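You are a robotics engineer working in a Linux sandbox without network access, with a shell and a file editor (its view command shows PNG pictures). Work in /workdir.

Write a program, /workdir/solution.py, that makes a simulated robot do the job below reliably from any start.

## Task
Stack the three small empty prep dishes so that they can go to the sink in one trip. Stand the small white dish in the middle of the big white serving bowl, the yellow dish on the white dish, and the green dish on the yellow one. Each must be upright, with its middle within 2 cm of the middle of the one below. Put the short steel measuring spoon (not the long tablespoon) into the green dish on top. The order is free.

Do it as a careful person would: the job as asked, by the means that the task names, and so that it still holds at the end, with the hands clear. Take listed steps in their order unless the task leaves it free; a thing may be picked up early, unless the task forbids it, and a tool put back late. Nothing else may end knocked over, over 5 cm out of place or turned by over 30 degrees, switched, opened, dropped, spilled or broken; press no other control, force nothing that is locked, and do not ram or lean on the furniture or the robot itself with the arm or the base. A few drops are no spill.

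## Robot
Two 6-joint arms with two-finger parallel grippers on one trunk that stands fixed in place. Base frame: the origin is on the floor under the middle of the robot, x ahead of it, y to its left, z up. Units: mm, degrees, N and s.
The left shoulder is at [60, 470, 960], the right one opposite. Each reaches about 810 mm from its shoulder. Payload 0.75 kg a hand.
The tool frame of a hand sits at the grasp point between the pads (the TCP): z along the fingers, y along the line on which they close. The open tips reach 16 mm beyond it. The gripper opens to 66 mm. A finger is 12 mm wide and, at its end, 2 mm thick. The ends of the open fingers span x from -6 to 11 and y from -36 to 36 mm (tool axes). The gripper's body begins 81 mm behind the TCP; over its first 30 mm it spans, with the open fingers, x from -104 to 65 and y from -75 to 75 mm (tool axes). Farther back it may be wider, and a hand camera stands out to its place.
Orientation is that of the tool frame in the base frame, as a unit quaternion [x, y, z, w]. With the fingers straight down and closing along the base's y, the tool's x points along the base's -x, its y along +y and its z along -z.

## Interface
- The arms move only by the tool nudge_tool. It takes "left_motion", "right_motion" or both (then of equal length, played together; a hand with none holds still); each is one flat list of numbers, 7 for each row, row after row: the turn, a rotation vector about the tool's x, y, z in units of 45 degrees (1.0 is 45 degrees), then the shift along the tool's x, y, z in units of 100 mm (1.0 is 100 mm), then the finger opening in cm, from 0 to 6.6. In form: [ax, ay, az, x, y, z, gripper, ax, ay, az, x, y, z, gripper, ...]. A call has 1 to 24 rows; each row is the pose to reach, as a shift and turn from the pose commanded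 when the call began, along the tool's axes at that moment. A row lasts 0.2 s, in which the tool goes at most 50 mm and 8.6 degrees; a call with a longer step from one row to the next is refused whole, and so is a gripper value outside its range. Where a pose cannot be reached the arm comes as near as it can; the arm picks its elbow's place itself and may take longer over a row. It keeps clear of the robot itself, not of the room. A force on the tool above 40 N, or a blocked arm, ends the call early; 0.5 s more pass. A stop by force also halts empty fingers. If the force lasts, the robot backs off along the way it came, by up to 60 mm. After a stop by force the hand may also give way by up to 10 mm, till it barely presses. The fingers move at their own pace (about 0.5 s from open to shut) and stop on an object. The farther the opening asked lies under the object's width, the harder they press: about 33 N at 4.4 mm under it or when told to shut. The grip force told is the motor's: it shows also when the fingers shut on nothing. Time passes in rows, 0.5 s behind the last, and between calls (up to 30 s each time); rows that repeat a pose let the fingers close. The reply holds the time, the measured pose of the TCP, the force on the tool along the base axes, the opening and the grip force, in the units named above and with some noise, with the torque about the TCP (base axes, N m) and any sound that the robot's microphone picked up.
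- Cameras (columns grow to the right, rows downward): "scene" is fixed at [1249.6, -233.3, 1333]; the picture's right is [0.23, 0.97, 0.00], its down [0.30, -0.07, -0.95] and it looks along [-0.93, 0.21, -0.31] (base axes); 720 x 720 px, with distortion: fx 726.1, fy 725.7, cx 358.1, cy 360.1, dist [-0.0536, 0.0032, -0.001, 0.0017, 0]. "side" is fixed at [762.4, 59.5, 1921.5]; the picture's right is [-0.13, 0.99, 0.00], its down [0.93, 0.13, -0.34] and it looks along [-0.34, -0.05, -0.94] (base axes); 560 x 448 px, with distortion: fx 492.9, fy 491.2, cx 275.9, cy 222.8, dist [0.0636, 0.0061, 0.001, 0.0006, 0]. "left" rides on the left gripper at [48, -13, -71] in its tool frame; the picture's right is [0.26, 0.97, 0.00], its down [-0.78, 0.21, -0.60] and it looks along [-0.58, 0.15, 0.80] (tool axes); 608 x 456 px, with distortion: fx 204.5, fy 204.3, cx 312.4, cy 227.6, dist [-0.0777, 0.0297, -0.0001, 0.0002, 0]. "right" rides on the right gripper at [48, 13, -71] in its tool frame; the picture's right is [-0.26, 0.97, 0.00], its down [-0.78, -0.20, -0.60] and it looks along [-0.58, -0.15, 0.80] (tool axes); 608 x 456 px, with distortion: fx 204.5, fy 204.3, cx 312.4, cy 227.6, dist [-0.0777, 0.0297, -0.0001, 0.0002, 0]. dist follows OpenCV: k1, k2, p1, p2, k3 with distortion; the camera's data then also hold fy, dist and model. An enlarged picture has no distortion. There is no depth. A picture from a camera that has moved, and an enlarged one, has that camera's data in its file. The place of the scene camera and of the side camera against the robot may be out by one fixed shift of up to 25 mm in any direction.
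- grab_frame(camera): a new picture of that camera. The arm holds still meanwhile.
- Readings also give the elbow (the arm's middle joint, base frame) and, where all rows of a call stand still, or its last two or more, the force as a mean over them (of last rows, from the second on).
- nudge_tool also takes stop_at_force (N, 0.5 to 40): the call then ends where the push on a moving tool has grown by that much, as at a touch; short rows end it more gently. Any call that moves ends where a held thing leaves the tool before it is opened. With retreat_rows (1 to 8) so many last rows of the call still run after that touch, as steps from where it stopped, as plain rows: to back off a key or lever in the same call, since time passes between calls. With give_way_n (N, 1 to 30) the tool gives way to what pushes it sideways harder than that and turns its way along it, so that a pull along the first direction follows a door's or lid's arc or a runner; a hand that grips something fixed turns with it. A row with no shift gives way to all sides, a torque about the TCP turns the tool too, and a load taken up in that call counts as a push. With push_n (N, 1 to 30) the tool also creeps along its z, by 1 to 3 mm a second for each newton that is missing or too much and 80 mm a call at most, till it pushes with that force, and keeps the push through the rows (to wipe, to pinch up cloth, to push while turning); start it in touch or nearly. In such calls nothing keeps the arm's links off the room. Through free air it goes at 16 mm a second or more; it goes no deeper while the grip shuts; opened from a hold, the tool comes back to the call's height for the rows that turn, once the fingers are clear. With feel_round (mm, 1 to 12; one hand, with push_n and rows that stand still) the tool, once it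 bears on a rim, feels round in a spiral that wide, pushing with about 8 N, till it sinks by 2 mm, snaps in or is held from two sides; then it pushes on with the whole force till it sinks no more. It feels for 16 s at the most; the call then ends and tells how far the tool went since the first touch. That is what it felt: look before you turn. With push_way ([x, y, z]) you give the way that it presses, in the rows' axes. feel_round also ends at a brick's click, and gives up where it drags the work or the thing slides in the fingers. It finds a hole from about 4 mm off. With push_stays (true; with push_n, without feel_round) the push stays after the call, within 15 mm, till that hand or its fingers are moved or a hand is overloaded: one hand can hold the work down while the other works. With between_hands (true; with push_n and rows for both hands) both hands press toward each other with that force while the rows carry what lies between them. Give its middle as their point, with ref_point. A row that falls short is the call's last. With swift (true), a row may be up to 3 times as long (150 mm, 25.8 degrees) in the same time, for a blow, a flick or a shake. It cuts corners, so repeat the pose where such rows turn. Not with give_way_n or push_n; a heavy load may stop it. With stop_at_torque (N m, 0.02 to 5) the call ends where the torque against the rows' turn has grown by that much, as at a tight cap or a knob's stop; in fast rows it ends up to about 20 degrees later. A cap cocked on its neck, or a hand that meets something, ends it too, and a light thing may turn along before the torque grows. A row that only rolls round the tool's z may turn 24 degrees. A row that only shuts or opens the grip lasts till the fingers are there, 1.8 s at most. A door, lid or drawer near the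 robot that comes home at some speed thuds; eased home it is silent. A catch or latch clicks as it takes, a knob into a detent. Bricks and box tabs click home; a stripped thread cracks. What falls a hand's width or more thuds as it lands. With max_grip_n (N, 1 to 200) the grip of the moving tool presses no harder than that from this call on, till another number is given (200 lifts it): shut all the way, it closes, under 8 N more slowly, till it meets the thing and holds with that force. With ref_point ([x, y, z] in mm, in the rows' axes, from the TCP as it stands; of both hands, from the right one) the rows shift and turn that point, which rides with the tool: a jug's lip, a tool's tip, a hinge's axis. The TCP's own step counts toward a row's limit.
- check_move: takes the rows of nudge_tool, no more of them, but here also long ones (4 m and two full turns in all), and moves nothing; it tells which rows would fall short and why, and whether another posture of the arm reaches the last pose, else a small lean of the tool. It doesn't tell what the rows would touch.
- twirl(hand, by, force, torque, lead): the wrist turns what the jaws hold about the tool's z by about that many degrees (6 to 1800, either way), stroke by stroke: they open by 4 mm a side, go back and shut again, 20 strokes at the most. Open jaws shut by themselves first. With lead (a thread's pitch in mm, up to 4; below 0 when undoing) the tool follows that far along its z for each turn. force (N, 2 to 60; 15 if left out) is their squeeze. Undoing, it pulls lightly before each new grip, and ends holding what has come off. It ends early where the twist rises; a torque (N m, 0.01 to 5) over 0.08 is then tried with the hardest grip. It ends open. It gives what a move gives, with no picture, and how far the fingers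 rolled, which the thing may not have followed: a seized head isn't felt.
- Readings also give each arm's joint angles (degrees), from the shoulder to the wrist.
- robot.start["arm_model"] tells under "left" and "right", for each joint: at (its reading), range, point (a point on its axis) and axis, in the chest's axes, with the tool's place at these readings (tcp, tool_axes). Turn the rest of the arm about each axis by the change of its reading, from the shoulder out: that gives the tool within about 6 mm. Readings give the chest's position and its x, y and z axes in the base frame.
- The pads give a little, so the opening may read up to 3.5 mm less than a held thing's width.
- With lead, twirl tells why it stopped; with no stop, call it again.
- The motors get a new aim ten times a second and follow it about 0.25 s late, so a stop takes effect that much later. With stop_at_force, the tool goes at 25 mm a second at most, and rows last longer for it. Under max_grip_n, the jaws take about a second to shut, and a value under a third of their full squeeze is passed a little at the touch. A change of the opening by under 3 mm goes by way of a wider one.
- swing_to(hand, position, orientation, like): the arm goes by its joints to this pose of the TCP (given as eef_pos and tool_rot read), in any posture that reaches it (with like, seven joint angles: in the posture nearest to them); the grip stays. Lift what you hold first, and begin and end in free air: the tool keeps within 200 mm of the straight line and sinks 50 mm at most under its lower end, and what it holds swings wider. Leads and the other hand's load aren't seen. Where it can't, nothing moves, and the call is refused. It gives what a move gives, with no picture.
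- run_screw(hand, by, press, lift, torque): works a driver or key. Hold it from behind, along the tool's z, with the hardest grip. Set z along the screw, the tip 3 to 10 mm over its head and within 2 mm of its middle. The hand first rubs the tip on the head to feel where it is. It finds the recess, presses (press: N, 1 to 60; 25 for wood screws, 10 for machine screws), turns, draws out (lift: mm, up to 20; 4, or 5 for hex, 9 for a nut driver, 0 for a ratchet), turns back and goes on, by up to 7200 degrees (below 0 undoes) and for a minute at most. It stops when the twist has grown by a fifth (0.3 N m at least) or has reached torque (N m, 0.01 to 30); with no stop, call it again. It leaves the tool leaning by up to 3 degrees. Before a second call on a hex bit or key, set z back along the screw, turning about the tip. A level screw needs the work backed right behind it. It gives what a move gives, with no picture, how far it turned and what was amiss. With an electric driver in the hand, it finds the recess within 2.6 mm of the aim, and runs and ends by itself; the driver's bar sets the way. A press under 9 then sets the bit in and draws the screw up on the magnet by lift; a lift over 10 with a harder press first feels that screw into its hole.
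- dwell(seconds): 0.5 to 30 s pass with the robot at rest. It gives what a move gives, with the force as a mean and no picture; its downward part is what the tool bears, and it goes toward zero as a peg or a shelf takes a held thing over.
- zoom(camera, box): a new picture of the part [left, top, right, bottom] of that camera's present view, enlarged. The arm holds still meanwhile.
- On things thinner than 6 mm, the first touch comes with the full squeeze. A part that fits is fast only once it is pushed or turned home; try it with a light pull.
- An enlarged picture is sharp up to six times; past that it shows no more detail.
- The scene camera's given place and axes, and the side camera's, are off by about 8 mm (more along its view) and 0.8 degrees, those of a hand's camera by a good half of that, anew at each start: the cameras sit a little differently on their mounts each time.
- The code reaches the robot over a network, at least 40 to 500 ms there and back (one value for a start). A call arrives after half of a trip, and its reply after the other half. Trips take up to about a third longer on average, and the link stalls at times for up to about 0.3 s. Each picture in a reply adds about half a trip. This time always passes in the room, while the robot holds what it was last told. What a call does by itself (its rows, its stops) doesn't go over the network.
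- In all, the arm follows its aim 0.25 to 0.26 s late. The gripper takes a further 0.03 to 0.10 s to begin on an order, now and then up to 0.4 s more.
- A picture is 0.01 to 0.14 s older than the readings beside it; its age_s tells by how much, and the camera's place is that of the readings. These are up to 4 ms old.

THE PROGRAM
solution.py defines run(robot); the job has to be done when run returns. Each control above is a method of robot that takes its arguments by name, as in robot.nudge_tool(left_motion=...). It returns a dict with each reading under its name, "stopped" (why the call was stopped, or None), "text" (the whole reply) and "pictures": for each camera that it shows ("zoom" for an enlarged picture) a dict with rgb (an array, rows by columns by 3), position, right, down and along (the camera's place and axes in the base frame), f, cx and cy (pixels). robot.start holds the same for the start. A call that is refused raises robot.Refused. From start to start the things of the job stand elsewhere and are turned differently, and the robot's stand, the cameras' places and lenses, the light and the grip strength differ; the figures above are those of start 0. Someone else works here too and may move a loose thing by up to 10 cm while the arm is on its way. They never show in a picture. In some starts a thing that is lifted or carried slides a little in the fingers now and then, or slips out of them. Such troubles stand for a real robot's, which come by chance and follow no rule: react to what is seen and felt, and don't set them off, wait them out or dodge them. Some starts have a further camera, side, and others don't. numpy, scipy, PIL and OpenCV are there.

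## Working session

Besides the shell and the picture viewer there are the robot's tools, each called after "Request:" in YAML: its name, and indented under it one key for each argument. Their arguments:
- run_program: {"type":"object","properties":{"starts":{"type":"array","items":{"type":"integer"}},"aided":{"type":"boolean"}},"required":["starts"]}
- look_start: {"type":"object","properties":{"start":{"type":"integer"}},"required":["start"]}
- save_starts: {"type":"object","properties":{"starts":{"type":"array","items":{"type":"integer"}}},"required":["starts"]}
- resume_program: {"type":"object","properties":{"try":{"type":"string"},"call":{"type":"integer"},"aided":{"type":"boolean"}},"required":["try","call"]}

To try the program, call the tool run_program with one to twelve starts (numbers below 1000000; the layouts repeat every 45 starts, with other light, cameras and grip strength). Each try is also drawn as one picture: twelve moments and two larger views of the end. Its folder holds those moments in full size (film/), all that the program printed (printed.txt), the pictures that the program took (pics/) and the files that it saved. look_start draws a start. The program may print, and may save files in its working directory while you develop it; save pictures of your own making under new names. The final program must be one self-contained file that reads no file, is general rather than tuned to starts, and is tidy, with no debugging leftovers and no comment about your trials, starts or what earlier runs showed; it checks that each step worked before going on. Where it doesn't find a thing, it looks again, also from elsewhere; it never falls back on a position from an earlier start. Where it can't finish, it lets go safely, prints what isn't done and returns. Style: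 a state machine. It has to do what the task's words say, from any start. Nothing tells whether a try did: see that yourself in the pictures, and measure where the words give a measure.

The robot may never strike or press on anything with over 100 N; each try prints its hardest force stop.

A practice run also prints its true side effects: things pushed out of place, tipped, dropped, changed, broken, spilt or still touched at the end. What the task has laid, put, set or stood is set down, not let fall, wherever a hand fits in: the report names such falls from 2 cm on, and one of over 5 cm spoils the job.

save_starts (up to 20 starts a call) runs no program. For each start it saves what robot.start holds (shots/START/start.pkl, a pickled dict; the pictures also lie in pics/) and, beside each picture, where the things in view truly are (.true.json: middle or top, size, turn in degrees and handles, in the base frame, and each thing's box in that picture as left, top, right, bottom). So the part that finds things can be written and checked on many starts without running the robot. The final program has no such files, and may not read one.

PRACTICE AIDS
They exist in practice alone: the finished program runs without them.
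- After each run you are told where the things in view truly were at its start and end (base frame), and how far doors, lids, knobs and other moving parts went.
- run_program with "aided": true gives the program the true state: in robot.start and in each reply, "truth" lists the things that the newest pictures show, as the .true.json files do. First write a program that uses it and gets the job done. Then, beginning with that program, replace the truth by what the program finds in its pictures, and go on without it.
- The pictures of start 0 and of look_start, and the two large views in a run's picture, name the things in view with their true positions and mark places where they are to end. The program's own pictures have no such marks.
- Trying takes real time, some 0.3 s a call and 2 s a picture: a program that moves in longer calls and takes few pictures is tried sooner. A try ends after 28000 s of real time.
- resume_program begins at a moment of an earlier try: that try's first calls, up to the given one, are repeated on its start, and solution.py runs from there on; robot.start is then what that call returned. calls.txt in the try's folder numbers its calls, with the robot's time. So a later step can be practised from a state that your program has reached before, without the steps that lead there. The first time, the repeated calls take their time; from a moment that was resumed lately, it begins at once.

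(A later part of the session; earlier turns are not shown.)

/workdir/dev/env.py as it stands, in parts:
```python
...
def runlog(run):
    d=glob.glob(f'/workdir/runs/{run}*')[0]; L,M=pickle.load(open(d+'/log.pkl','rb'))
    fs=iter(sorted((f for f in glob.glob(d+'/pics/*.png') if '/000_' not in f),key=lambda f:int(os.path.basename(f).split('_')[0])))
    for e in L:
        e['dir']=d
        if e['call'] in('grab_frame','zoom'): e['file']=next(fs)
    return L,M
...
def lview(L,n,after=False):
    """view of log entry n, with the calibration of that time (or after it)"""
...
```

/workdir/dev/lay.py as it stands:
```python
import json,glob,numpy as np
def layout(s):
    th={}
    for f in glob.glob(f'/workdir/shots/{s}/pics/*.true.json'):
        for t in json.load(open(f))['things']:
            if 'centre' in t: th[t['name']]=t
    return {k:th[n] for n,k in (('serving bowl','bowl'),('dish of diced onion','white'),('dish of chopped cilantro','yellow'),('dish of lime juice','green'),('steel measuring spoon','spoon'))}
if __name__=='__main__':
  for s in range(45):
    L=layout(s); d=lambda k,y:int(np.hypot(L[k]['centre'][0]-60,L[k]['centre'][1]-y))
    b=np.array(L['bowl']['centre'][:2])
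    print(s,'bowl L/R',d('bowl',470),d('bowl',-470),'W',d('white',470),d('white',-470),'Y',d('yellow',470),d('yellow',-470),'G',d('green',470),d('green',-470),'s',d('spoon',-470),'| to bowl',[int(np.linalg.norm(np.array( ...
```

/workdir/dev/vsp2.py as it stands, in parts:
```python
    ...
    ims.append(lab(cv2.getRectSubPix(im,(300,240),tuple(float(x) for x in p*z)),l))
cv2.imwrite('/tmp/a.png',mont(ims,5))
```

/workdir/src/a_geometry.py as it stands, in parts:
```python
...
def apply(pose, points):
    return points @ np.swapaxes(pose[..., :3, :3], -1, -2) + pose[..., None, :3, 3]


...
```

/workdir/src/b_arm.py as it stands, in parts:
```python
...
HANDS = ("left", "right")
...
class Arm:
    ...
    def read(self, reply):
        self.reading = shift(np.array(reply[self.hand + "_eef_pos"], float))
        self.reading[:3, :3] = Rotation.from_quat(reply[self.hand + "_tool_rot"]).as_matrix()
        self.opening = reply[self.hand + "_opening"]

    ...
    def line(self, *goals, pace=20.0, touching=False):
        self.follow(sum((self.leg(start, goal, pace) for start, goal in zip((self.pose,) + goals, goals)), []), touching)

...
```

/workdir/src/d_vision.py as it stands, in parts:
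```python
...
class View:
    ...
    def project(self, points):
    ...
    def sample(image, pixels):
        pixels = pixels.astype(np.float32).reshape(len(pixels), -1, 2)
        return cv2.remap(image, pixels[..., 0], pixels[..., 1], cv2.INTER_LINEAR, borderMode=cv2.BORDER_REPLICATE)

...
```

```bash
cd /workdir; export OMP_NUM_THREADS=1; python - <<'E'
import json,glob,collections
C=collections.Counter()
for f in glob.glob('/workdir/shots/*/pics/*.true.json'):
    x=json.load(open(f)); x=x['things'] if isinstance(x,dict) and 'things' in x else x
    if isinstance(x,dict): x=[v for v in x.values() if isinstance(v,list)][0]
    for t in x:
        if isinstance(t,dict) and 'spoon' in t['name']: C[t['name'],str(t.get('size')),t.get('tilt')]+=1
print(C)
E
cat > dev/spoonset.py <<'E'
# close views of the spoon from the logs: (tag, view, guess, kind, truth)
exec(open('/workdir/dev/env.py').read())
def spoonset(pat='01[5-9]*'):
    out=[]
    for d in sorted(glob.glob('/workdir/runs/'+pat)):
        run=os.path.basename(d); L,M=runlog(run); k=collections.Counter()
        for e in L:
            if 'file' not in e or e['name']!='spoon' or e['kw']['camera'] not in HANDS or 'spoon' not in e['T'] or e['state'] in('INSPECT','RECOVER'): continue
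            kind='held' if e['holding'] else 'hover' if e['state']=='APPROACH' else 'zoom' if e['call']=='zoom' else 'far'
            k[kind]+=1
            if k[kind]>4: continue
            v=lview(L,e['n']); t=e['T']['spoon']
            g=v.tool@np.linalg.inv(e['grip']) if kind=='held' else e['things'].get('spoon')
            out.append((run[:3]+'_'+run[9:]+':%d'%e['n'],v,g,kind,t))
    return out
import collections
E
cat > /tmp/t.py <<'E'
exec(open('/workdir/dev/spoonset.py').read())
S=spoonset(); print(collections.Counter(s[3] for s in S))
ims=[]
for tag,v,g,kind,t in [s for s in S if s[3]=='hover'][1::4][:12]:
    P=g; u,w=np.mgrid[-30:30:.25,-80:80:.25]; z=np.interp(w,[-62,-35,3,15,27,62],[1.5,8,17.5,16,12,12])
    pts=apply(P,np.stack([w,u,z],-1).reshape(-1,3)).reshape(*u.shape,3)
    im=(255*(np.clip(v.sample(v.rgb,v.project(pts))[...,::-1],0,255)/255)**.75).astype(np.uint8)
    for x in range(-60,61,20): cv2.line(im,(int((x+80)*4),0),(int((x+80)*4),8),(0,0,255))
    cv2.putText(im,tag,(5,30),0,.5,(255,255,255)); ims.append(im)
cv2.imwrite('/tmp/a.png',np.vstack([np.hstack(ims[i:i+2]) for i in range(0,len(ims)-1,2)][:4]))
E
python /tmp/t.py
```

```text
Counter({('steel measuring spoon', '[125.0, 30.0, 19.0]', 0): 240})
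Counter({'held': 78, 'hover': 58, 'far': 48, 'zoom': 47})
```

View /tmp/a.png

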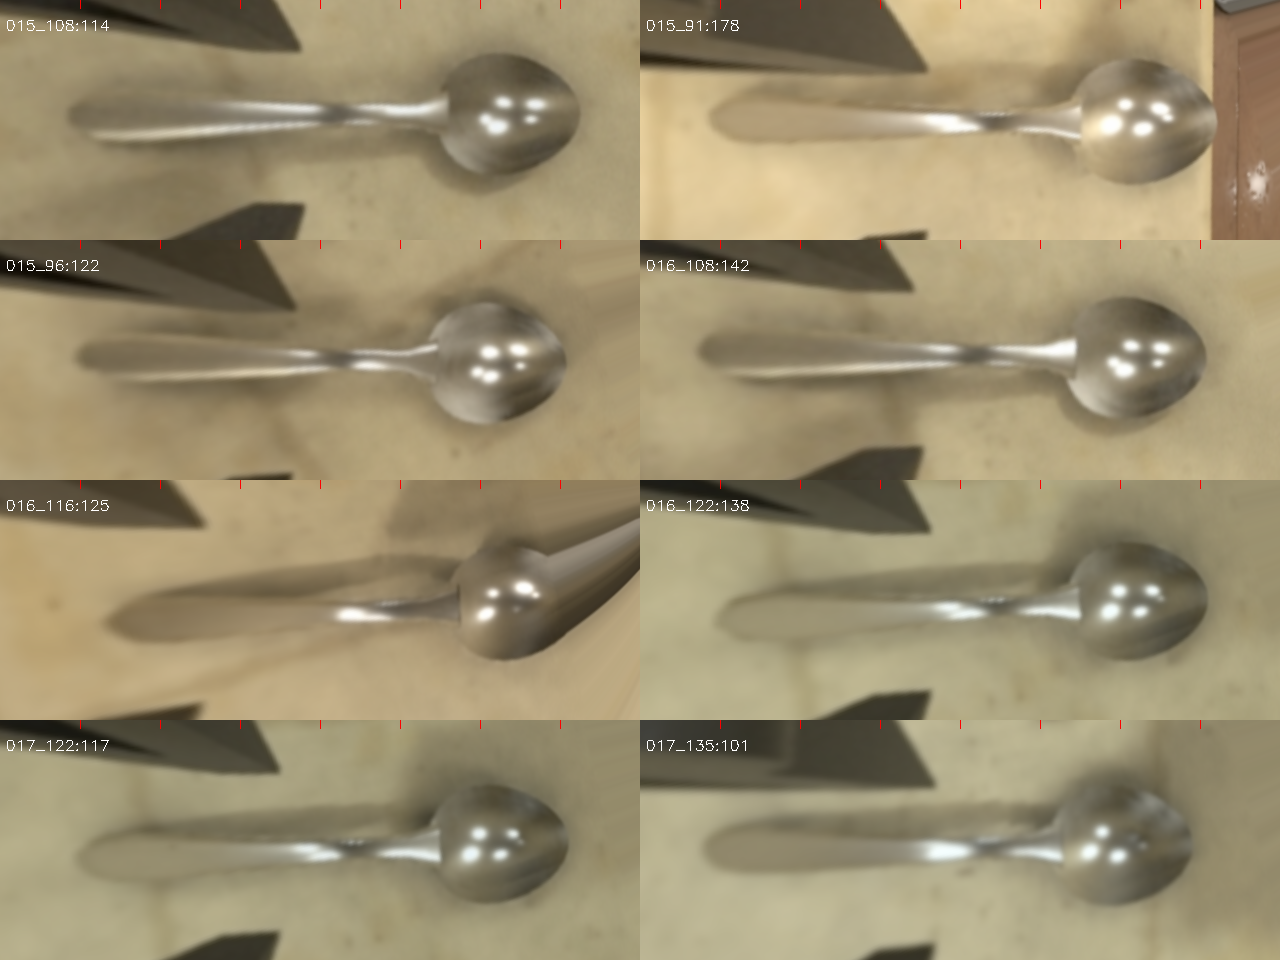

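```bash
cd /workdir && ls && wc -l src/* && cat src/a_geometry.py src/b_arm.py
```

```text
dev
pics
runs
shots
solution.py
src
src_ctx2
src_ctx5
start0
  112 src/a_geometry.py
  225 src/b_arm.py
  223 src/c_plan.py
  210 src/d_vision.py
  214 src/e_search.py
  582 src/f_job.py
 1566 total
"""Stack the white, yellow and green dish in the serving bowl and put the measuring spoon on top.

Lengths are in mm and poses are 4 x 4 matrices in the base frame. The frame of a dish or of the bowl
sits in the middle of its rim with z up; that of the spoon sits under its middle, x toward its head.
"""
from contextlib import suppress
from copy import copy
from dataclasses import dataclass
from enum import Enum, auto
from itertools import cycle, islice, product

import cv2
import numpy as np
from scipy.spatial import cKDTree
from scipy.spatial.transform import Rotation

# ------------------------------------------------------------------------------------------ things

COUNTER = 910.0
DISHES = ("white", "yellow", "green")
ORDER = DISHES + ("spoon",)
SUPPORT = dict(zip(ORDER, ("bowl",) + DISHES))
DISH_HEIGHT, DISH_RADIUS, DISH_WALL, DISH_DEPTH = 46.0, 44.5, 42.0, 39.0
BOWL_HEIGHT, BOWL_RADIUS, BOWL_DEPTH = 100.0, 125.0, 92.0
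RESTING_LEVEL = {"bowl": COUNTER + BOWL_HEIGHT, "spoon": COUNTER, **dict.fromkeys(DISHES, COUNTER + DISH_HEIGHT)}
SEAT = {"bowl": DISH_HEIGHT - BOWL_DEPTH, **dict.fromkeys(DISHES, DISH_HEIGHT)}  # of a dish's rim over its support's
# The spoon's head: middle and half axes. Along its handle: x, height, half width.
SPOON_HEAD, SPOON_HEAD_AXES = np.array([44.5, 0.0, 7.0]), np.array([18.0, 15.0, 6.0])
SPOON_HANDLE = np.array([[-62, 1.5, 3], [-52, 3.5, 5.5], [-35, 8, 4.8], [-20, 12.5, 3.8], [3, 17.5, 2.7], [15, 16, 2.8], [27, 10.5, 4]])
# Radius and height of the middle of the wall.
BOWL_SECTION = np.array([[122.5, -3], [117.5, -25], [109.5, -45], [98, -62], [82, -77], [65, -89], [48, -95], [0, -95]])
DISH_SECTION = np.array([[42, -3], [40, -43], [0, -43]])

# ---------------------------------------------------------------------------------------- geometry

AHEAD, LEFT, UP = np.eye(3)
FLAT = np.array([1.0, 1.0, 0.0])


def norm(v):
    return np.linalg.norm(v, axis=-1)


def unit(v):
    return v / np.maximum(norm(v), 1e-9)[..., None]


def shift(v):
    pose = np.tile(np.eye(4), np.shape(v)[:-1] + (1, 1))
    pose[..., :3, 3] = v
    return pose


def spin(vector):
    """The turn by a rotation vector in radians."""
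    pose = shift(np.zeros(np.shape(vector)))
    pose[..., :3, :3] = Rotation.from_rotvec(vector).as_matrix()
    return pose


def turn(axis, degrees):
    return spin(np.multiply.outer(np.radians(degrees), axis))


def place(pose):
    return pose[..., :3, 3]


def apply(pose, points):
    return points @ np.swapaxes(pose[..., :3, :3], -1, -2) + pose[..., None, :3, 3]


def relative(base, pose):
    return np.linalg.inv(base) @ pose


def twist(start, end):
    """The shift and the rotation vector, in base axes, that lead from one pose to another."""
    return np.r_[place(end) - place(start), Rotation.from_matrix(end[:3, :3] @ start[:3, :3].T).as_rotvec()]


def moved(pose, step):
    """The pose shifted and turned about its own origin by a twist."""
    result = spin(step[..., 3:]) @ pose
    result[..., :3, 3] = place(pose) + step[..., :3]
    return result


def lean(pose):
    """Degrees by which a thing is off upright."""
    return np.degrees(np.arccos(np.clip(pose[2, 2], -1, 1)))


def righting(pose):
    """The rotation vector that stands a thing upright."""
    return unit(np.cross(pose[:3, 2], UP)) * np.radians(lean(pose))


def apart(a, b):
    """Level distance of two poses."""
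    return norm((place(a) - place(b)) * FLAT)


def along_handle(x):
    """Points on the middle line of the spoon's handle."""
    return np.stack([x, 0 * x, np.interp(x, *SPOON_HANDLE.T[:2])], -1)


def bearing(v):
    return np.degrees(np.arctan2(v[..., 1], v[..., 0]))


# --------------------------------------------------------------------------------------------- arm

HANDS = ("left", "right")
SIDE = {"left": 1, "right": -1}
SHOULDER = {hand: np.array([60.0, 470.0 * SIDE[hand], 960.0]) for hand in HANDS}
UPPER_ARM, FOREARM, HAND_LENGTH = np.array([60.0, 0.0, 300.0]), 300.0, 199.7
FINGERTIP = np.array([3.5, 0.0, 16.0])
# From shoulder to wrist. Beyond TAUT, friction reads as a large force if shoulder and elbow turn against each other.
TAUT, STRETCH = 555.0, 594.0
JOINT_AXES = np.array([UP, LEFT, LEFT, UP, LEFT, UP])
JOINT_RANGE = np.radians([[-170, -98, 14, -168, 15, -172], [170, 67, 172, 168, 121, 172]])
WIDE_OPEN = 66.0


def wrist_for(hand, pose):
    return place(pose) - HAND_LENGTH * pose[..., :3, 2] - SHOULDER[hand]


def joints_for(hand, pose):
    """Joint angles, elbow up, for one tool pose or many."""
    w = wrist_for(hand, pose)
    upper, kink = norm(UPPER_ARM), np.arctan2(UPPER_ARM[0], UPPER_ARM[2])
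    bend = np.arccos(np.clip((norm(w) ** 2 - upper ** 2 - FOREARM ** 2) / (2 * upper * FOREARM), -1, 1))
    yaw = np.arctan2(w[..., 1], w[..., 0])
    pitch = np.arctan2(norm(w * FLAT), w[..., 2]) - np.arctan2(FOREARM * np.sin(bend), upper + FOREARM * np.cos(bend))
    m = turn(LEFT, -np.degrees(pitch + bend)) @ turn(UP, -np.degrees(yaw)) @ pose
    return np.stack([yaw, pitch - kink, bend + kink, np.arctan2(m[..., 1, 2], m[..., 0, 2]),
                     np.arccos(np.clip(m[..., 2, 2], -1, 1)), np.arctan2(m[..., 2, 1], -m[..., 2, 0])], -1)


def pose_for(hand, joints):
    """The tool pose at these joint angles, and its Jacobian."""
    pose, frames = shift(SHOULDER[hand]), []
    links = np.array([0 * UP, UPPER_ARM, FOREARM * UP, 0 * UP, 0 * UP, HAND_LENGTH * UP])
    for rotation, link in zip(spin(JOINT_AXES * joints[:, None]), shift(links)):
        frames.append(pose)
        pose = pose @ rotation @ link
    axes = np.array([frame[:3, :3] @ axis for frame, axis in zip(frames, JOINT_AXES)])
    return pose, np.vstack([np.cross(axes, place(pose) - place(np.array(frames))).T, axes.T])


class Stopped(Exception):
    """The robot ended a move early."""


class Arm:
    """One arm, steered by its measured pose.

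    Friction leaves each joint behind its command by some slack, to the side it came from. The command
    leads by that slack and by a steady offset; a Kalman filter learns both from where the moves end.
    The reading in turn is off the true pose by a twist, which is learnt from things that stand upright.
    """

    def __init__(self, robot, hand):
        self.robot, self.hand, self.shoulder = robot, hand, SHOULDER[hand]
        self.read(robot.start)
        self.command, self.jaws = self.reading, WIDE_OPEN
        slack = np.radians([0.12, 1.4, 0.55, 0.12, 0.25, 0.08])
        self.model = np.r_[np.zeros(6), slack]
        self.doubt = np.diag(np.r_[[6.0] * 3, [0.02] * 3, 0.3 * slack] ** 2)
        self.misreading, self.misgiving = np.zeros(6), np.diag([7, 0.05, 0.05]) ** 2

    def read(self, reply):
        self.reading = shift(np.array(reply[self.hand + "_eef_pos"], float))
        self.reading[:3, :3] = Rotation.from_quat(reply[self.hand + "_tool_rot"]).as_matrix()
        self.opening = reply[self.hand + "_opening"]

    @property
    def pose(self):
        return moved(self.reading, self.misreading)

    def calibrate(self, seen, level):
        """Learn from a thing that is upright at this level; gives the change to all that the hand sees."""
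        before = self.pose
        x, y, _ = place(seen.pose) - place(before)
        effect = np.array([[1, y, -x], [0, 1, 0], [0, 0, 1]])
        noise = 6 * seen.doubt[2:5, 2:5] + np.diag([2.5, 0.015, 0.015]) ** 2
        gain = self.misgiving @ effect.T @ np.linalg.inv(effect @ self.misgiving @ effect.T + noise)
        self.misreading[2:5] += gain @ np.r_[level - seen.pose[2, 3], righting(seen.pose)[:2]]
        self.misgiving -= gain @ effect @ self.misgiving
        return self.pose @ np.linalg.inv(before)

    # ---- reach

    def wrist(self, pose):
        return wrist_for(self.hand, moved(pose, -self.misreading))

    def joints(self, pose):
        return joints_for(self.hand, moved(pose, -self.misreading))

    def reaches(self, pose):
        """Whether the tool can come to within a few mm of this pose."""
        return norm(self.wrist(pose)) < STRETCH + 5

    def within_reach(self, pose, stretch=STRETCH):
        """The pose, drawn level toward the shoulder till the arm is stretched no farther than this."""
        w = self.wrist(pose)
        excess = norm(w * FLAT) - np.sqrt(np.maximum(stretch ** 2 - w[..., 2] ** 2, 0))
        return shift(-unit(w * FLAT) * np.maximum(excess, 0)[..., None]) @ pose

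    def raised(self, pose, height):
        """The pose lifted straight up; a taut arm lifts it in an arc round the shoulder."""
        return self.within_reach(shift(np.multiply.outer(height, UP)) @ pose, np.clip(norm(self.wrist(pose)), TAUT, STRETCH))

    # ---- steering

    def burden(self, pose):
        """How the slack of each joint grows with the arm's overhang."""
        return np.r_[1, max(norm((place(pose) - self.shoulder) * FLAT) / 600, 0.6), 1, 1, 1, 1]

    def send(self, poses):
        """Command these poses, one a row."""
        for first in range(0, len(poses), 24):
            rows = []
            for pose in poses[first:first + 24]:
                step = twist(np.eye(4), relative(self.command, pose))
                rows += [*np.degrees(step[3:]) / 45, *step[:3] / 100, self.jaws / 10]
            reply = self.robot.nudge_tool(**{self.hand + "_motion": [float(value) for value in rows]})
            self.command = pose
            self.read(reply)
            if reply["stopped"] or "out of reach" in reply["text"]:
                self.command = self.reading
                self.doubt[:6, :6] += np.diag(np.r_[[8.0] * 3, [0.02] * 3] ** 2)
                raise Stopped(reply["stopped"] or "out of reach")

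    def relax(self):
        """Command the pose that the arm has got to, so that it presses on nothing."""
        self.send([moved(self.command, twist(self.command, self.reading) * share) for share in np.linspace(0.2, 1, 5)])

    def follow(self, path, touching=False):
        """Lead the joints through these angles. A move that may end in touch teaches nothing."""
        start = last = joints_for(self.hand, self.reading)
        gap, jacobian = twist(self.reading, self.command), pose_for(self.hand, start)[1]
        slack = self.model[6:] * self.burden(self.reading)
        lead = np.clip(np.linalg.solve(jacobian, gap - self.model[:6]), -slack, slack)
        offset = twist(pose_for(self.hand, start + lead)[0], self.command)
        way, run, poses = np.zeros(6), np.zeros(6), [self.command]
        for joints in np.clip(path, *JOINT_RANGE):
            step = np.where(np.abs(joints - last) > np.radians(0.08), joints - last, 0)
            pose, urge = pose_for(self.hand, joints)[0], np.sign(step)
            if norm(wrist_for(self.hand, pose)) > TAUT + 2 and not urge[1:3].all():
                urge[1:3] = urge[1:3].sum()
            run = np.where(urge * way < 0, 0, run) + np.abs(step)
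            way, last = np.where(urge, urge, way), last + step
            lead = np.where(urge, way * self.model[6:] * self.burden(pose), lead)
            before = poses[-1]
            step = twist(before, moved(pose_for(self.hand, joints + lead)[0], offset))
            count = int(max(norm(step[:3]) / 45, np.degrees(norm(step[3:])) / 8)) + 1
            poses += [moved(before, step * (i + 1) / count) for i in range(count)]
        self.send(poses[1:] + poses[-1:])
        if not touching:
            went = joints_for(self.hand, self.reading) - start
            self.learn(way * ((run > np.radians(0.5)) | (way * went > np.radians(0.15))), np.abs(went[:5]).max())

    def learn(self, way, distance):
        """Update offset and slack; a joint with no clear way may stand anywhere in its slack."""
        jacobian = pose_for(self.hand, joints_for(self.hand, self.reading))[1] * self.burden(self.reading)
        slack = self.model[6:]
        self.doubt += np.diag(np.r_[[0.5 + 12 * distance] * 3, [0.001 + 0.02 * distance] * 3,
                                    slack * (0.02 + 0.15 * distance)] ** 2)
        effect = np.hstack([np.eye(6), jacobian * way])
        noise = jacobian @ np.diag((slack * np.where(way, 0.12, 1.0)) ** 2) @ jacobian.T
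        noise += np.diag(np.r_[[0.3] * 3, [0.001] * 3] ** 2)
        gain = self.doubt @ effect.T @ np.linalg.inv(effect @ self.doubt @ effect.T + noise)
        self.model += gain @ (twist(self.reading, self.command) - effect @ self.model)
        self.model[6:] = np.clip(self.model[6:], 0, np.radians(2.5))
        self.doubt -= gain @ effect @ self.doubt
        self.misgiving += min(distance, 0.5) * np.diag([4, 0.02, 0.02]) ** 2

    @staticmethod
    def paces(start, goal, pace):
        """The shares of the way that are done after each row, at so many mm a row."""
        step = twist(start, goal)
        return np.linspace(0, 1, int(max(norm(step[:3]), 5 * np.degrees(norm(step[3:]))) / pace) + 2)[1:]

    def straight(self, start, goal, pace):
        return [self.joints(moved(start, twist(start, goal) * share)) for share in self.paces(start, goal, pace)]

    def leg(self, start, goal, pace):
        """Joint angles on a straight way; where the arm is taut, the one of shoulder and elbow that lifts goes first."""
        goal = self.within_reach(goal)
        if max(norm(self.wrist(start)), norm(self.wrist(goal))) < TAUT + 2:
            return self.straight(start, goal, pace)
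        joints = self.joints(goal)
        joints[1:3] = np.minimum(joints, self.joints(start))[1:3]
        corner = shift(wrist_for(self.hand, pose_for(self.hand, joints)[0]) - self.wrist(goal)) @ goal
        return [self.joints(a) + (self.joints(b) - self.joints(a)) * share
                for a, b in ((start, corner), (corner, goal)) for share in self.paces(a, b, pace)]

    def line(self, *goals, pace=20.0, touching=False):
        self.follow(sum((self.leg(start, goal, pace) for start, goal in zip((self.pose,) + goals, goals)), []), touching)

    def settle(self, goal, tolerance=2.0, pace=12.0):
        for _ in range(3):
            if norm(place(goal) - place(self.pose)) > tolerance:
                self.line(goal, pace=pace)

    def descend(self, goal):
        """Come down to a goal; False if the hand lands on something before it."""
        self.line(goal, pace=10, touching=True)
        if self.pose[2, 3] > goal[2, 3] + 7:
            self.relax()
            return False
        self.settle(goal, 2.5)
        return True

    def swing(self, goal):
        """Go by the joints, which never winds the wrist up, and never dip under the lower end."""
        first, last = self.within_reach(self.pose, TAUT), self.within_reach(goal, TAUT)
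        start, end = self.joints(first), self.joints(last)
        count = int(np.degrees(np.abs(end - start) * [1.5, 1.5, 1, 1, 1, 0.7]).max() / 3.5) + 2
        floor, path = min(first[2, 3], last[2, 3]), []
        for share in (1 - np.cos(np.pi * np.arange(1, count + 1) / count)) / 2:
            joints = start + (end - start) * share
            pose = moved(pose_for(self.hand, joints)[0], self.misreading)
            if pose[2, 3] < floor - 2:
                joints = self.joints(self.raised(pose, floor - pose[2, 3]))
            path.append(joints)
        self.follow(self.leg(self.pose, first, 25.0) + path + self.leg(last, goal, 25.0))

    def grip(self, opening):
        self.jaws = opening
        self.send([self.command] * 4)
```

```bash
cd /workdir && cat src/c_plan.py
```

```text
# ---------------------------------------------------------------------------------------- planning

APPROACH_OPENING = 30.0
UNFIT = 100.0  # a plan that costs this much breaks a limit
AROUND = turn(UP, np.arange(0, 360, 5))
SPOON_PINCH = along_handle(np.array(-27.0))
BOWL_PULL, STAGGER = 41.0, 7.0
BOWL_GRIPS = shift([119, 0, -18]) @ turn(LEFT, 195) @ turn(UP, [-90, 90]) @ shift(-FINGERTIP)


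def box_points(low, high):
    grid = np.stack(np.meshgrid(*[np.linspace(a, b, int((b - a) / 16) + 2) for a, b in zip(low, high)]), -1).reshape(-1, 3)
    return grid[(np.isclose(grid, low) | np.isclose(grid, high)).sum(1) >= 2]


def body_points(hand):
    """The edges of the gripper's rail, camera, camera arm, motor and wrist in the tool frame."""
    y = -13 * SIDE[hand]
    boxes = [((-20, -75, -96), (20, 75, -79)), ((45, y - 10, -88), (65, y + 10, -67)), ((20, y - 10, -98), (55, y + 10, -88)),
             ((-110, -25, -135), (-60, 25, -95)), ((-32, -35, -220), (32, 35, -92))]
    return np.vstack([box_points(*box) for box in boxes])


def finger_corners(opening, behind):
    """For each finger, the four corners of its section at these distances behind the tip."""
    flanks = np.maximum(-1.5 - 0.35 * behind, -29), 8.4 + 0.2 * behind
    faces = 0.35 + 0.1 * behind, np.minimum(2.4 + 0.44 * behind, 23)
    return np.array([[[x, side * (opening / 2 + y), FINGERTIP[2] - behind] for x in flanks for y in faces]
                     for side in (-1, 1)]).transpose(0, 3, 1, 2)


def section_distance(section):
    """Distance to the wall of a round thing, as a table over radius and height."""
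    wall = np.vstack([np.linspace(a, b, 40) for a, b in zip(section, section[1:])])
    return cKDTree(wall).query(np.moveaxis(np.mgrid[0:190, -160:60], 0, -1))[0] - 3


BODY = {hand: body_points(hand) for hand in HANDS}
FINGERS = finger_corners(APPROACH_OPENING, np.array([0, 8, 16, 26, 38, 50, 65])).reshape(-1, 3)
WALL_DISTANCE = {"bowl": section_distance(BOWL_SECTION), "dish": section_distance(DISH_SECTION)}
DISH_POINTS = apply(AROUND[::6], np.array([[DISH_RADIUS, 0, 0], [DISH_WALL, 0, -DISH_HEIGHT]])).reshape(-1, 3)
BOWL_POINTS = apply(AROUND[::2], np.insert(BOWL_SECTION, 1, 0, 1)).reshape(-1, 3)
SPOON_POINTS = np.vstack([SPOON_HEAD + SPOON_HEAD_AXES * np.vstack([AROUND[::6, :3, 0], -UP]), along_handle(np.arange(-62.0, 27, 8))])


def shape_points(name):
    return {"spoon": SPOON_POINTS, "bowl": BOWL_POINTS}.get(name, DISH_POINTS)


def shape_parts(name):
    """The shape in convex pieces."""
    return np.split(SPOON_POINTS, [13]) if name == "spoon" else [shape_points(name)]


def clearance(points, things):
    """The least distance of each set of points from the walls of these bowls and dishes."""
    least = np.full(points.shape[:-2], 60.0)
    for name, pose in things.items():
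        if name != "spoon":
            local = points - place(pose)
            radius = np.clip(np.hypot(local[..., 0], local[..., 1]) + 0.5, 0, 189).astype(int)
            height = np.clip(local[..., 2] + 160.5, 0, 219).astype(int)
            least = np.minimum(least, WALL_DISTANCE["bowl" if name == "bowl" else "dish"][radius, height].min(-1))
    return least


def clear_of_bowl(name, pose, bowl):
    """The level shift that brings a thing beside the bowl out from under its flare."""
    away = (place(pose) - place(bowl)) * FLAT
    overlap = BOWL_RADIUS + 10 - norm((apply(pose, shape_points(name)) - place(bowl)) * FLAT).min()
    return unit(away) * max(overlap, 0) * (norm(away) > 105 and pose[2, 3] < RESTING_LEVEL[name] + 20)


def squeeze(room, tight, ample):
    """A cost that grows as the room shrinks from ample to tight, and leaps if there is less."""
    return (np.maximum(ample - room, 0) / (ample - tight)) ** 2 + UNFIT * (room < tight) * (1 + (tight - room) / 10)


def posture_cost(arm, poses):
    joints = arm.joints(poses)
    margin = np.degrees(np.minimum(joints - JOINT_RANGE[0], JOINT_RANGE[1] - joints)).min(-1)
    spare = STRETCH - norm(arm.wrist(poses))
    return (3 * squeeze(spare, 0, 50) + 4 * squeeze(spare, 0, 18) + squeeze(margin, 0, 12)
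            + 0.1 * joints[..., 5] ** 2 + 0.3 * joints[..., 3] ** 2)


def grips(name):
    """Tool poses in the frame of a thing that hold it, each with a cost.

    A dish is pinched by its wall; fingers that lie deep and aslant on its curve tend to wedge it round.
    The spoon is pinched where its handle is wide and low, for there it does not roll over; the fingertips
    touch the counter and the camera looks at its head.
    """
    options = []
    if name == "spoon":
        for tilt in range(-30, 41, 10):
            for roll in (-16, -8, 0, 8, 16):
                tool = turn(AHEAD, roll) @ turn(LEFT, tilt) @ turn(AHEAD, 180)
                tip = (SPOON_PINCH + 4 * tool[:3, 2]) * FLAT + 5 * abs(tool[2, 0]) * UP
                options.append((shift(tip) @ tool @ shift(-FINGERTIP), (tilt / 20) ** 2 + (roll / 8) ** 2))
    else:
        for side in (-1, 1):
            for tilt in range(10, 56, 3):
                for depth in (18, 15, 12):
                    tip = np.array([depth * np.tan(np.radians(tilt)) / 2, side * DISH_WALL, -depth])
                    wedge = (depth + 12 * np.sin(np.radians(tilt))) / np.cos(np.radians(tilt)) ** 2 / (2 * DISH_WALL)
                    cost = ((tilt - 10) / 30) ** 2 + (max(wedge - 0.46, 0) / 0.18) ** 2 + ((18 - depth) / 5) ** 2
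                    options.append((shift(tip) @ turn(LEFT, 180 - tilt) @ shift(-FINGERTIP), cost))
    return sorted(options, key=lambda option: option[1])


def stagger(name, things):
    """The level direction in which a thing's weight should lie off the middle of its support.

    A dish's foot is hardly wider than the mouth below, so it never covers all of it, and a load toward the
    gap tips it in. Small steps that all go the same way keep the load away from every gap.
    """
    support = SUPPORT[name]
    if support == "bowl":
        return np.zeros(3)
    way = 2 * unit((SHOULDER["left"] - place(things[support])) * FLAT)
    return unit(way + (place(things[support]) - place(things["white"])) * FLAT)


def seat(name, things):
    """The pose in which a dish is to stand in the stack."""
    return shift(place(things[SUPPORT[name]]) + SEAT[SUPPORT[name]] * UP + STAGGER * stagger(name, things))


def berths(name, things):
    """The poses, with their costs, in which a thing may be let go on its support."""
    if name != "spoon":
        options = [(gap * UP, gap / 2) for gap in (0, 4, 8)]
        if SUPPORT[name] == "bowl":
            options += [(8 * unit((SHOULDER[hand] - place(things["bowl"])) * FLAT) + 4 * UP, 7.0) for hand in HANDS]
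        offsets, costs = zip(*options)
        return (seat(name, things) @ shift(offsets)[:, None] @ AROUND).reshape(-1, 4, 4), np.repeat(costs, len(AROUND))
    poses, costs = [], []
    crosswise = 2 * (AROUND[:, :3, 0] @ stagger(name, things) - 0.15) ** 2
    for pitch in (38, 48, 58):
        for roll in range(-180, 180, 20):
            lying = shift([17, 0, 20 - DISH_DEPTH]) @ turn(LEFT, pitch) @ turn(AHEAD, roll) @ shift(-SPOON_HEAD)
            poses.append(shift(place(things[SUPPORT[name]])) @ AROUND @ lying)
            costs.append(((pitch - 38) / 14) ** 2 + min(abs(roll) / 35, 2) ** 2 + crosswise)
    return np.concatenate(poses), np.concatenate(costs)


def stances(name, pose):
    """The poses that a thing cannot be told from, with their costs."""
    if name == "spoon":
        return pose @ shift(SPOON_PINCH) @ turn(UP, [-8, 0, 8]) @ shift(-SPOON_PINCH), np.array([2.0, 0.0, 2.0])
    return pose @ AROUND, np.zeros(len(AROUND))


def landings(name, pose):
    """The poses in which a thing may be let go on the counter; if need be, a dish comes down on the edge of its foot."""
    poses, costs = stances(name, pose)
    leans, edge = np.arange(0.0, 1 if name == "spoon" else 19, 6), np.array([-DISH_WALL, 0, -DISH_HEIGHT])
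    poses = poses @ (shift(edge) @ turn(LEFT, -leans) @ shift(-edge))[:, None]
    return poses.reshape(-1, 4, 4), (costs + leans[:, None]).ravel()


class Planner:
    """Chooses tool poses that the arm reaches well and whose way down from above is free."""

    def __init__(self, arms, things, clutter):
        self.arms, self.things, self.clutter = arms, things, clutter
        self.shunned = []  # places where the fingers have met something unseen

    def crowding(self, arm, name, tools, grip):
        ways = arm.raised(tools[:, None], np.array([0.0, 12, 25, 40, 60, 85, 120]))
        others = {other: pose for other, pose in self.things.items() if other != name}
        body, fingers = apply(ways, BODY[arm.hand]), apply(ways, FINGERS)
        load = ways @ np.linalg.inv(grip)
        load = apply(load[:, 1:], shape_points(name)) + clear_of_bowl(name, load[0, 0], self.things["bowl"])
        room = np.minimum(clearance(body, others), body[..., 2].min(-1) - COUNTER - 5).min(1)
        cost = 4 * squeeze(room, 3, 22) + 2 * squeeze(clearance(fingers, others).min(1), 2, 14)
        cost += squeeze(clearance(load, others).min(1), 0, 6) + 4 * self.clutter.under(body[:, 0])
        if name in DISHES:
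            cost += 6 * ramp(self.clutter.under(fingers[:, 0]), 0.3, 0.8)
        return cost + 12 * sum(norm(place(tools) - spot) < 35 for spot in self.shunned)

    def cheapest(self, arm, name, grip, poses, costs, limit=UNFIT):
        """The best tool pose that holds the thing by this grip in one of these poses, and its cost."""
        tools = poses @ grip
        near = (norm(arm.wrist(tools)) < STRETCH + (0 if limit <= UNFIT else np.inf)) & (tools[:, 2, 2] < 0)
        if not near.any():
            return None, np.inf
        tools = tools[near]
        costs = costs[near] + posture_cost(arm, tools)
        order, best = np.argsort(costs), (None, np.inf)
        for batch in np.split(order, range(12, len(order), 12)):
            if not costs[batch[0]] < min(best[1], limit):
                break
            total = costs[batch] + self.crowding(arm, name, tools[batch], grip)
            if total.min() < min(best[1], limit):
                best = tools[batch[total.argmin()]], total.min()
        return best

    def transfer(self, name, start, goals):
        """The cheapest way to take a thing from start to one of the goals: cost, hand, grip, pick pose."""
        best = (UNFIT, None, None, None)
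        for arm in self.arms.values():
            for grip, cost in grips(name):
                pick, more = self.cheapest(arm, name, grip, *stances(name, start), best[0] - cost)
                if cost + more < best[0]:
                    cost += more + self.cheapest(arm, name, grip, *goals, best[0] - cost - more)[1]
                    if cost < best[0]:
                        best = (cost, arm.hand, grip, pick)
        return best

    def forecast(self, names):
        """What it costs to stack these things in turn, as far as their places are known."""
        things, total = dict(self.things), 0.0
        planner = Planner(self.arms, things, self.clutter)
        for name in names:
            if name in things:
                total += min(planner.transfer(name, things[name], berths(name, things))[0], 25.0)
            if name != "spoon":
                things[name] = seat(name, things)
        return total
```

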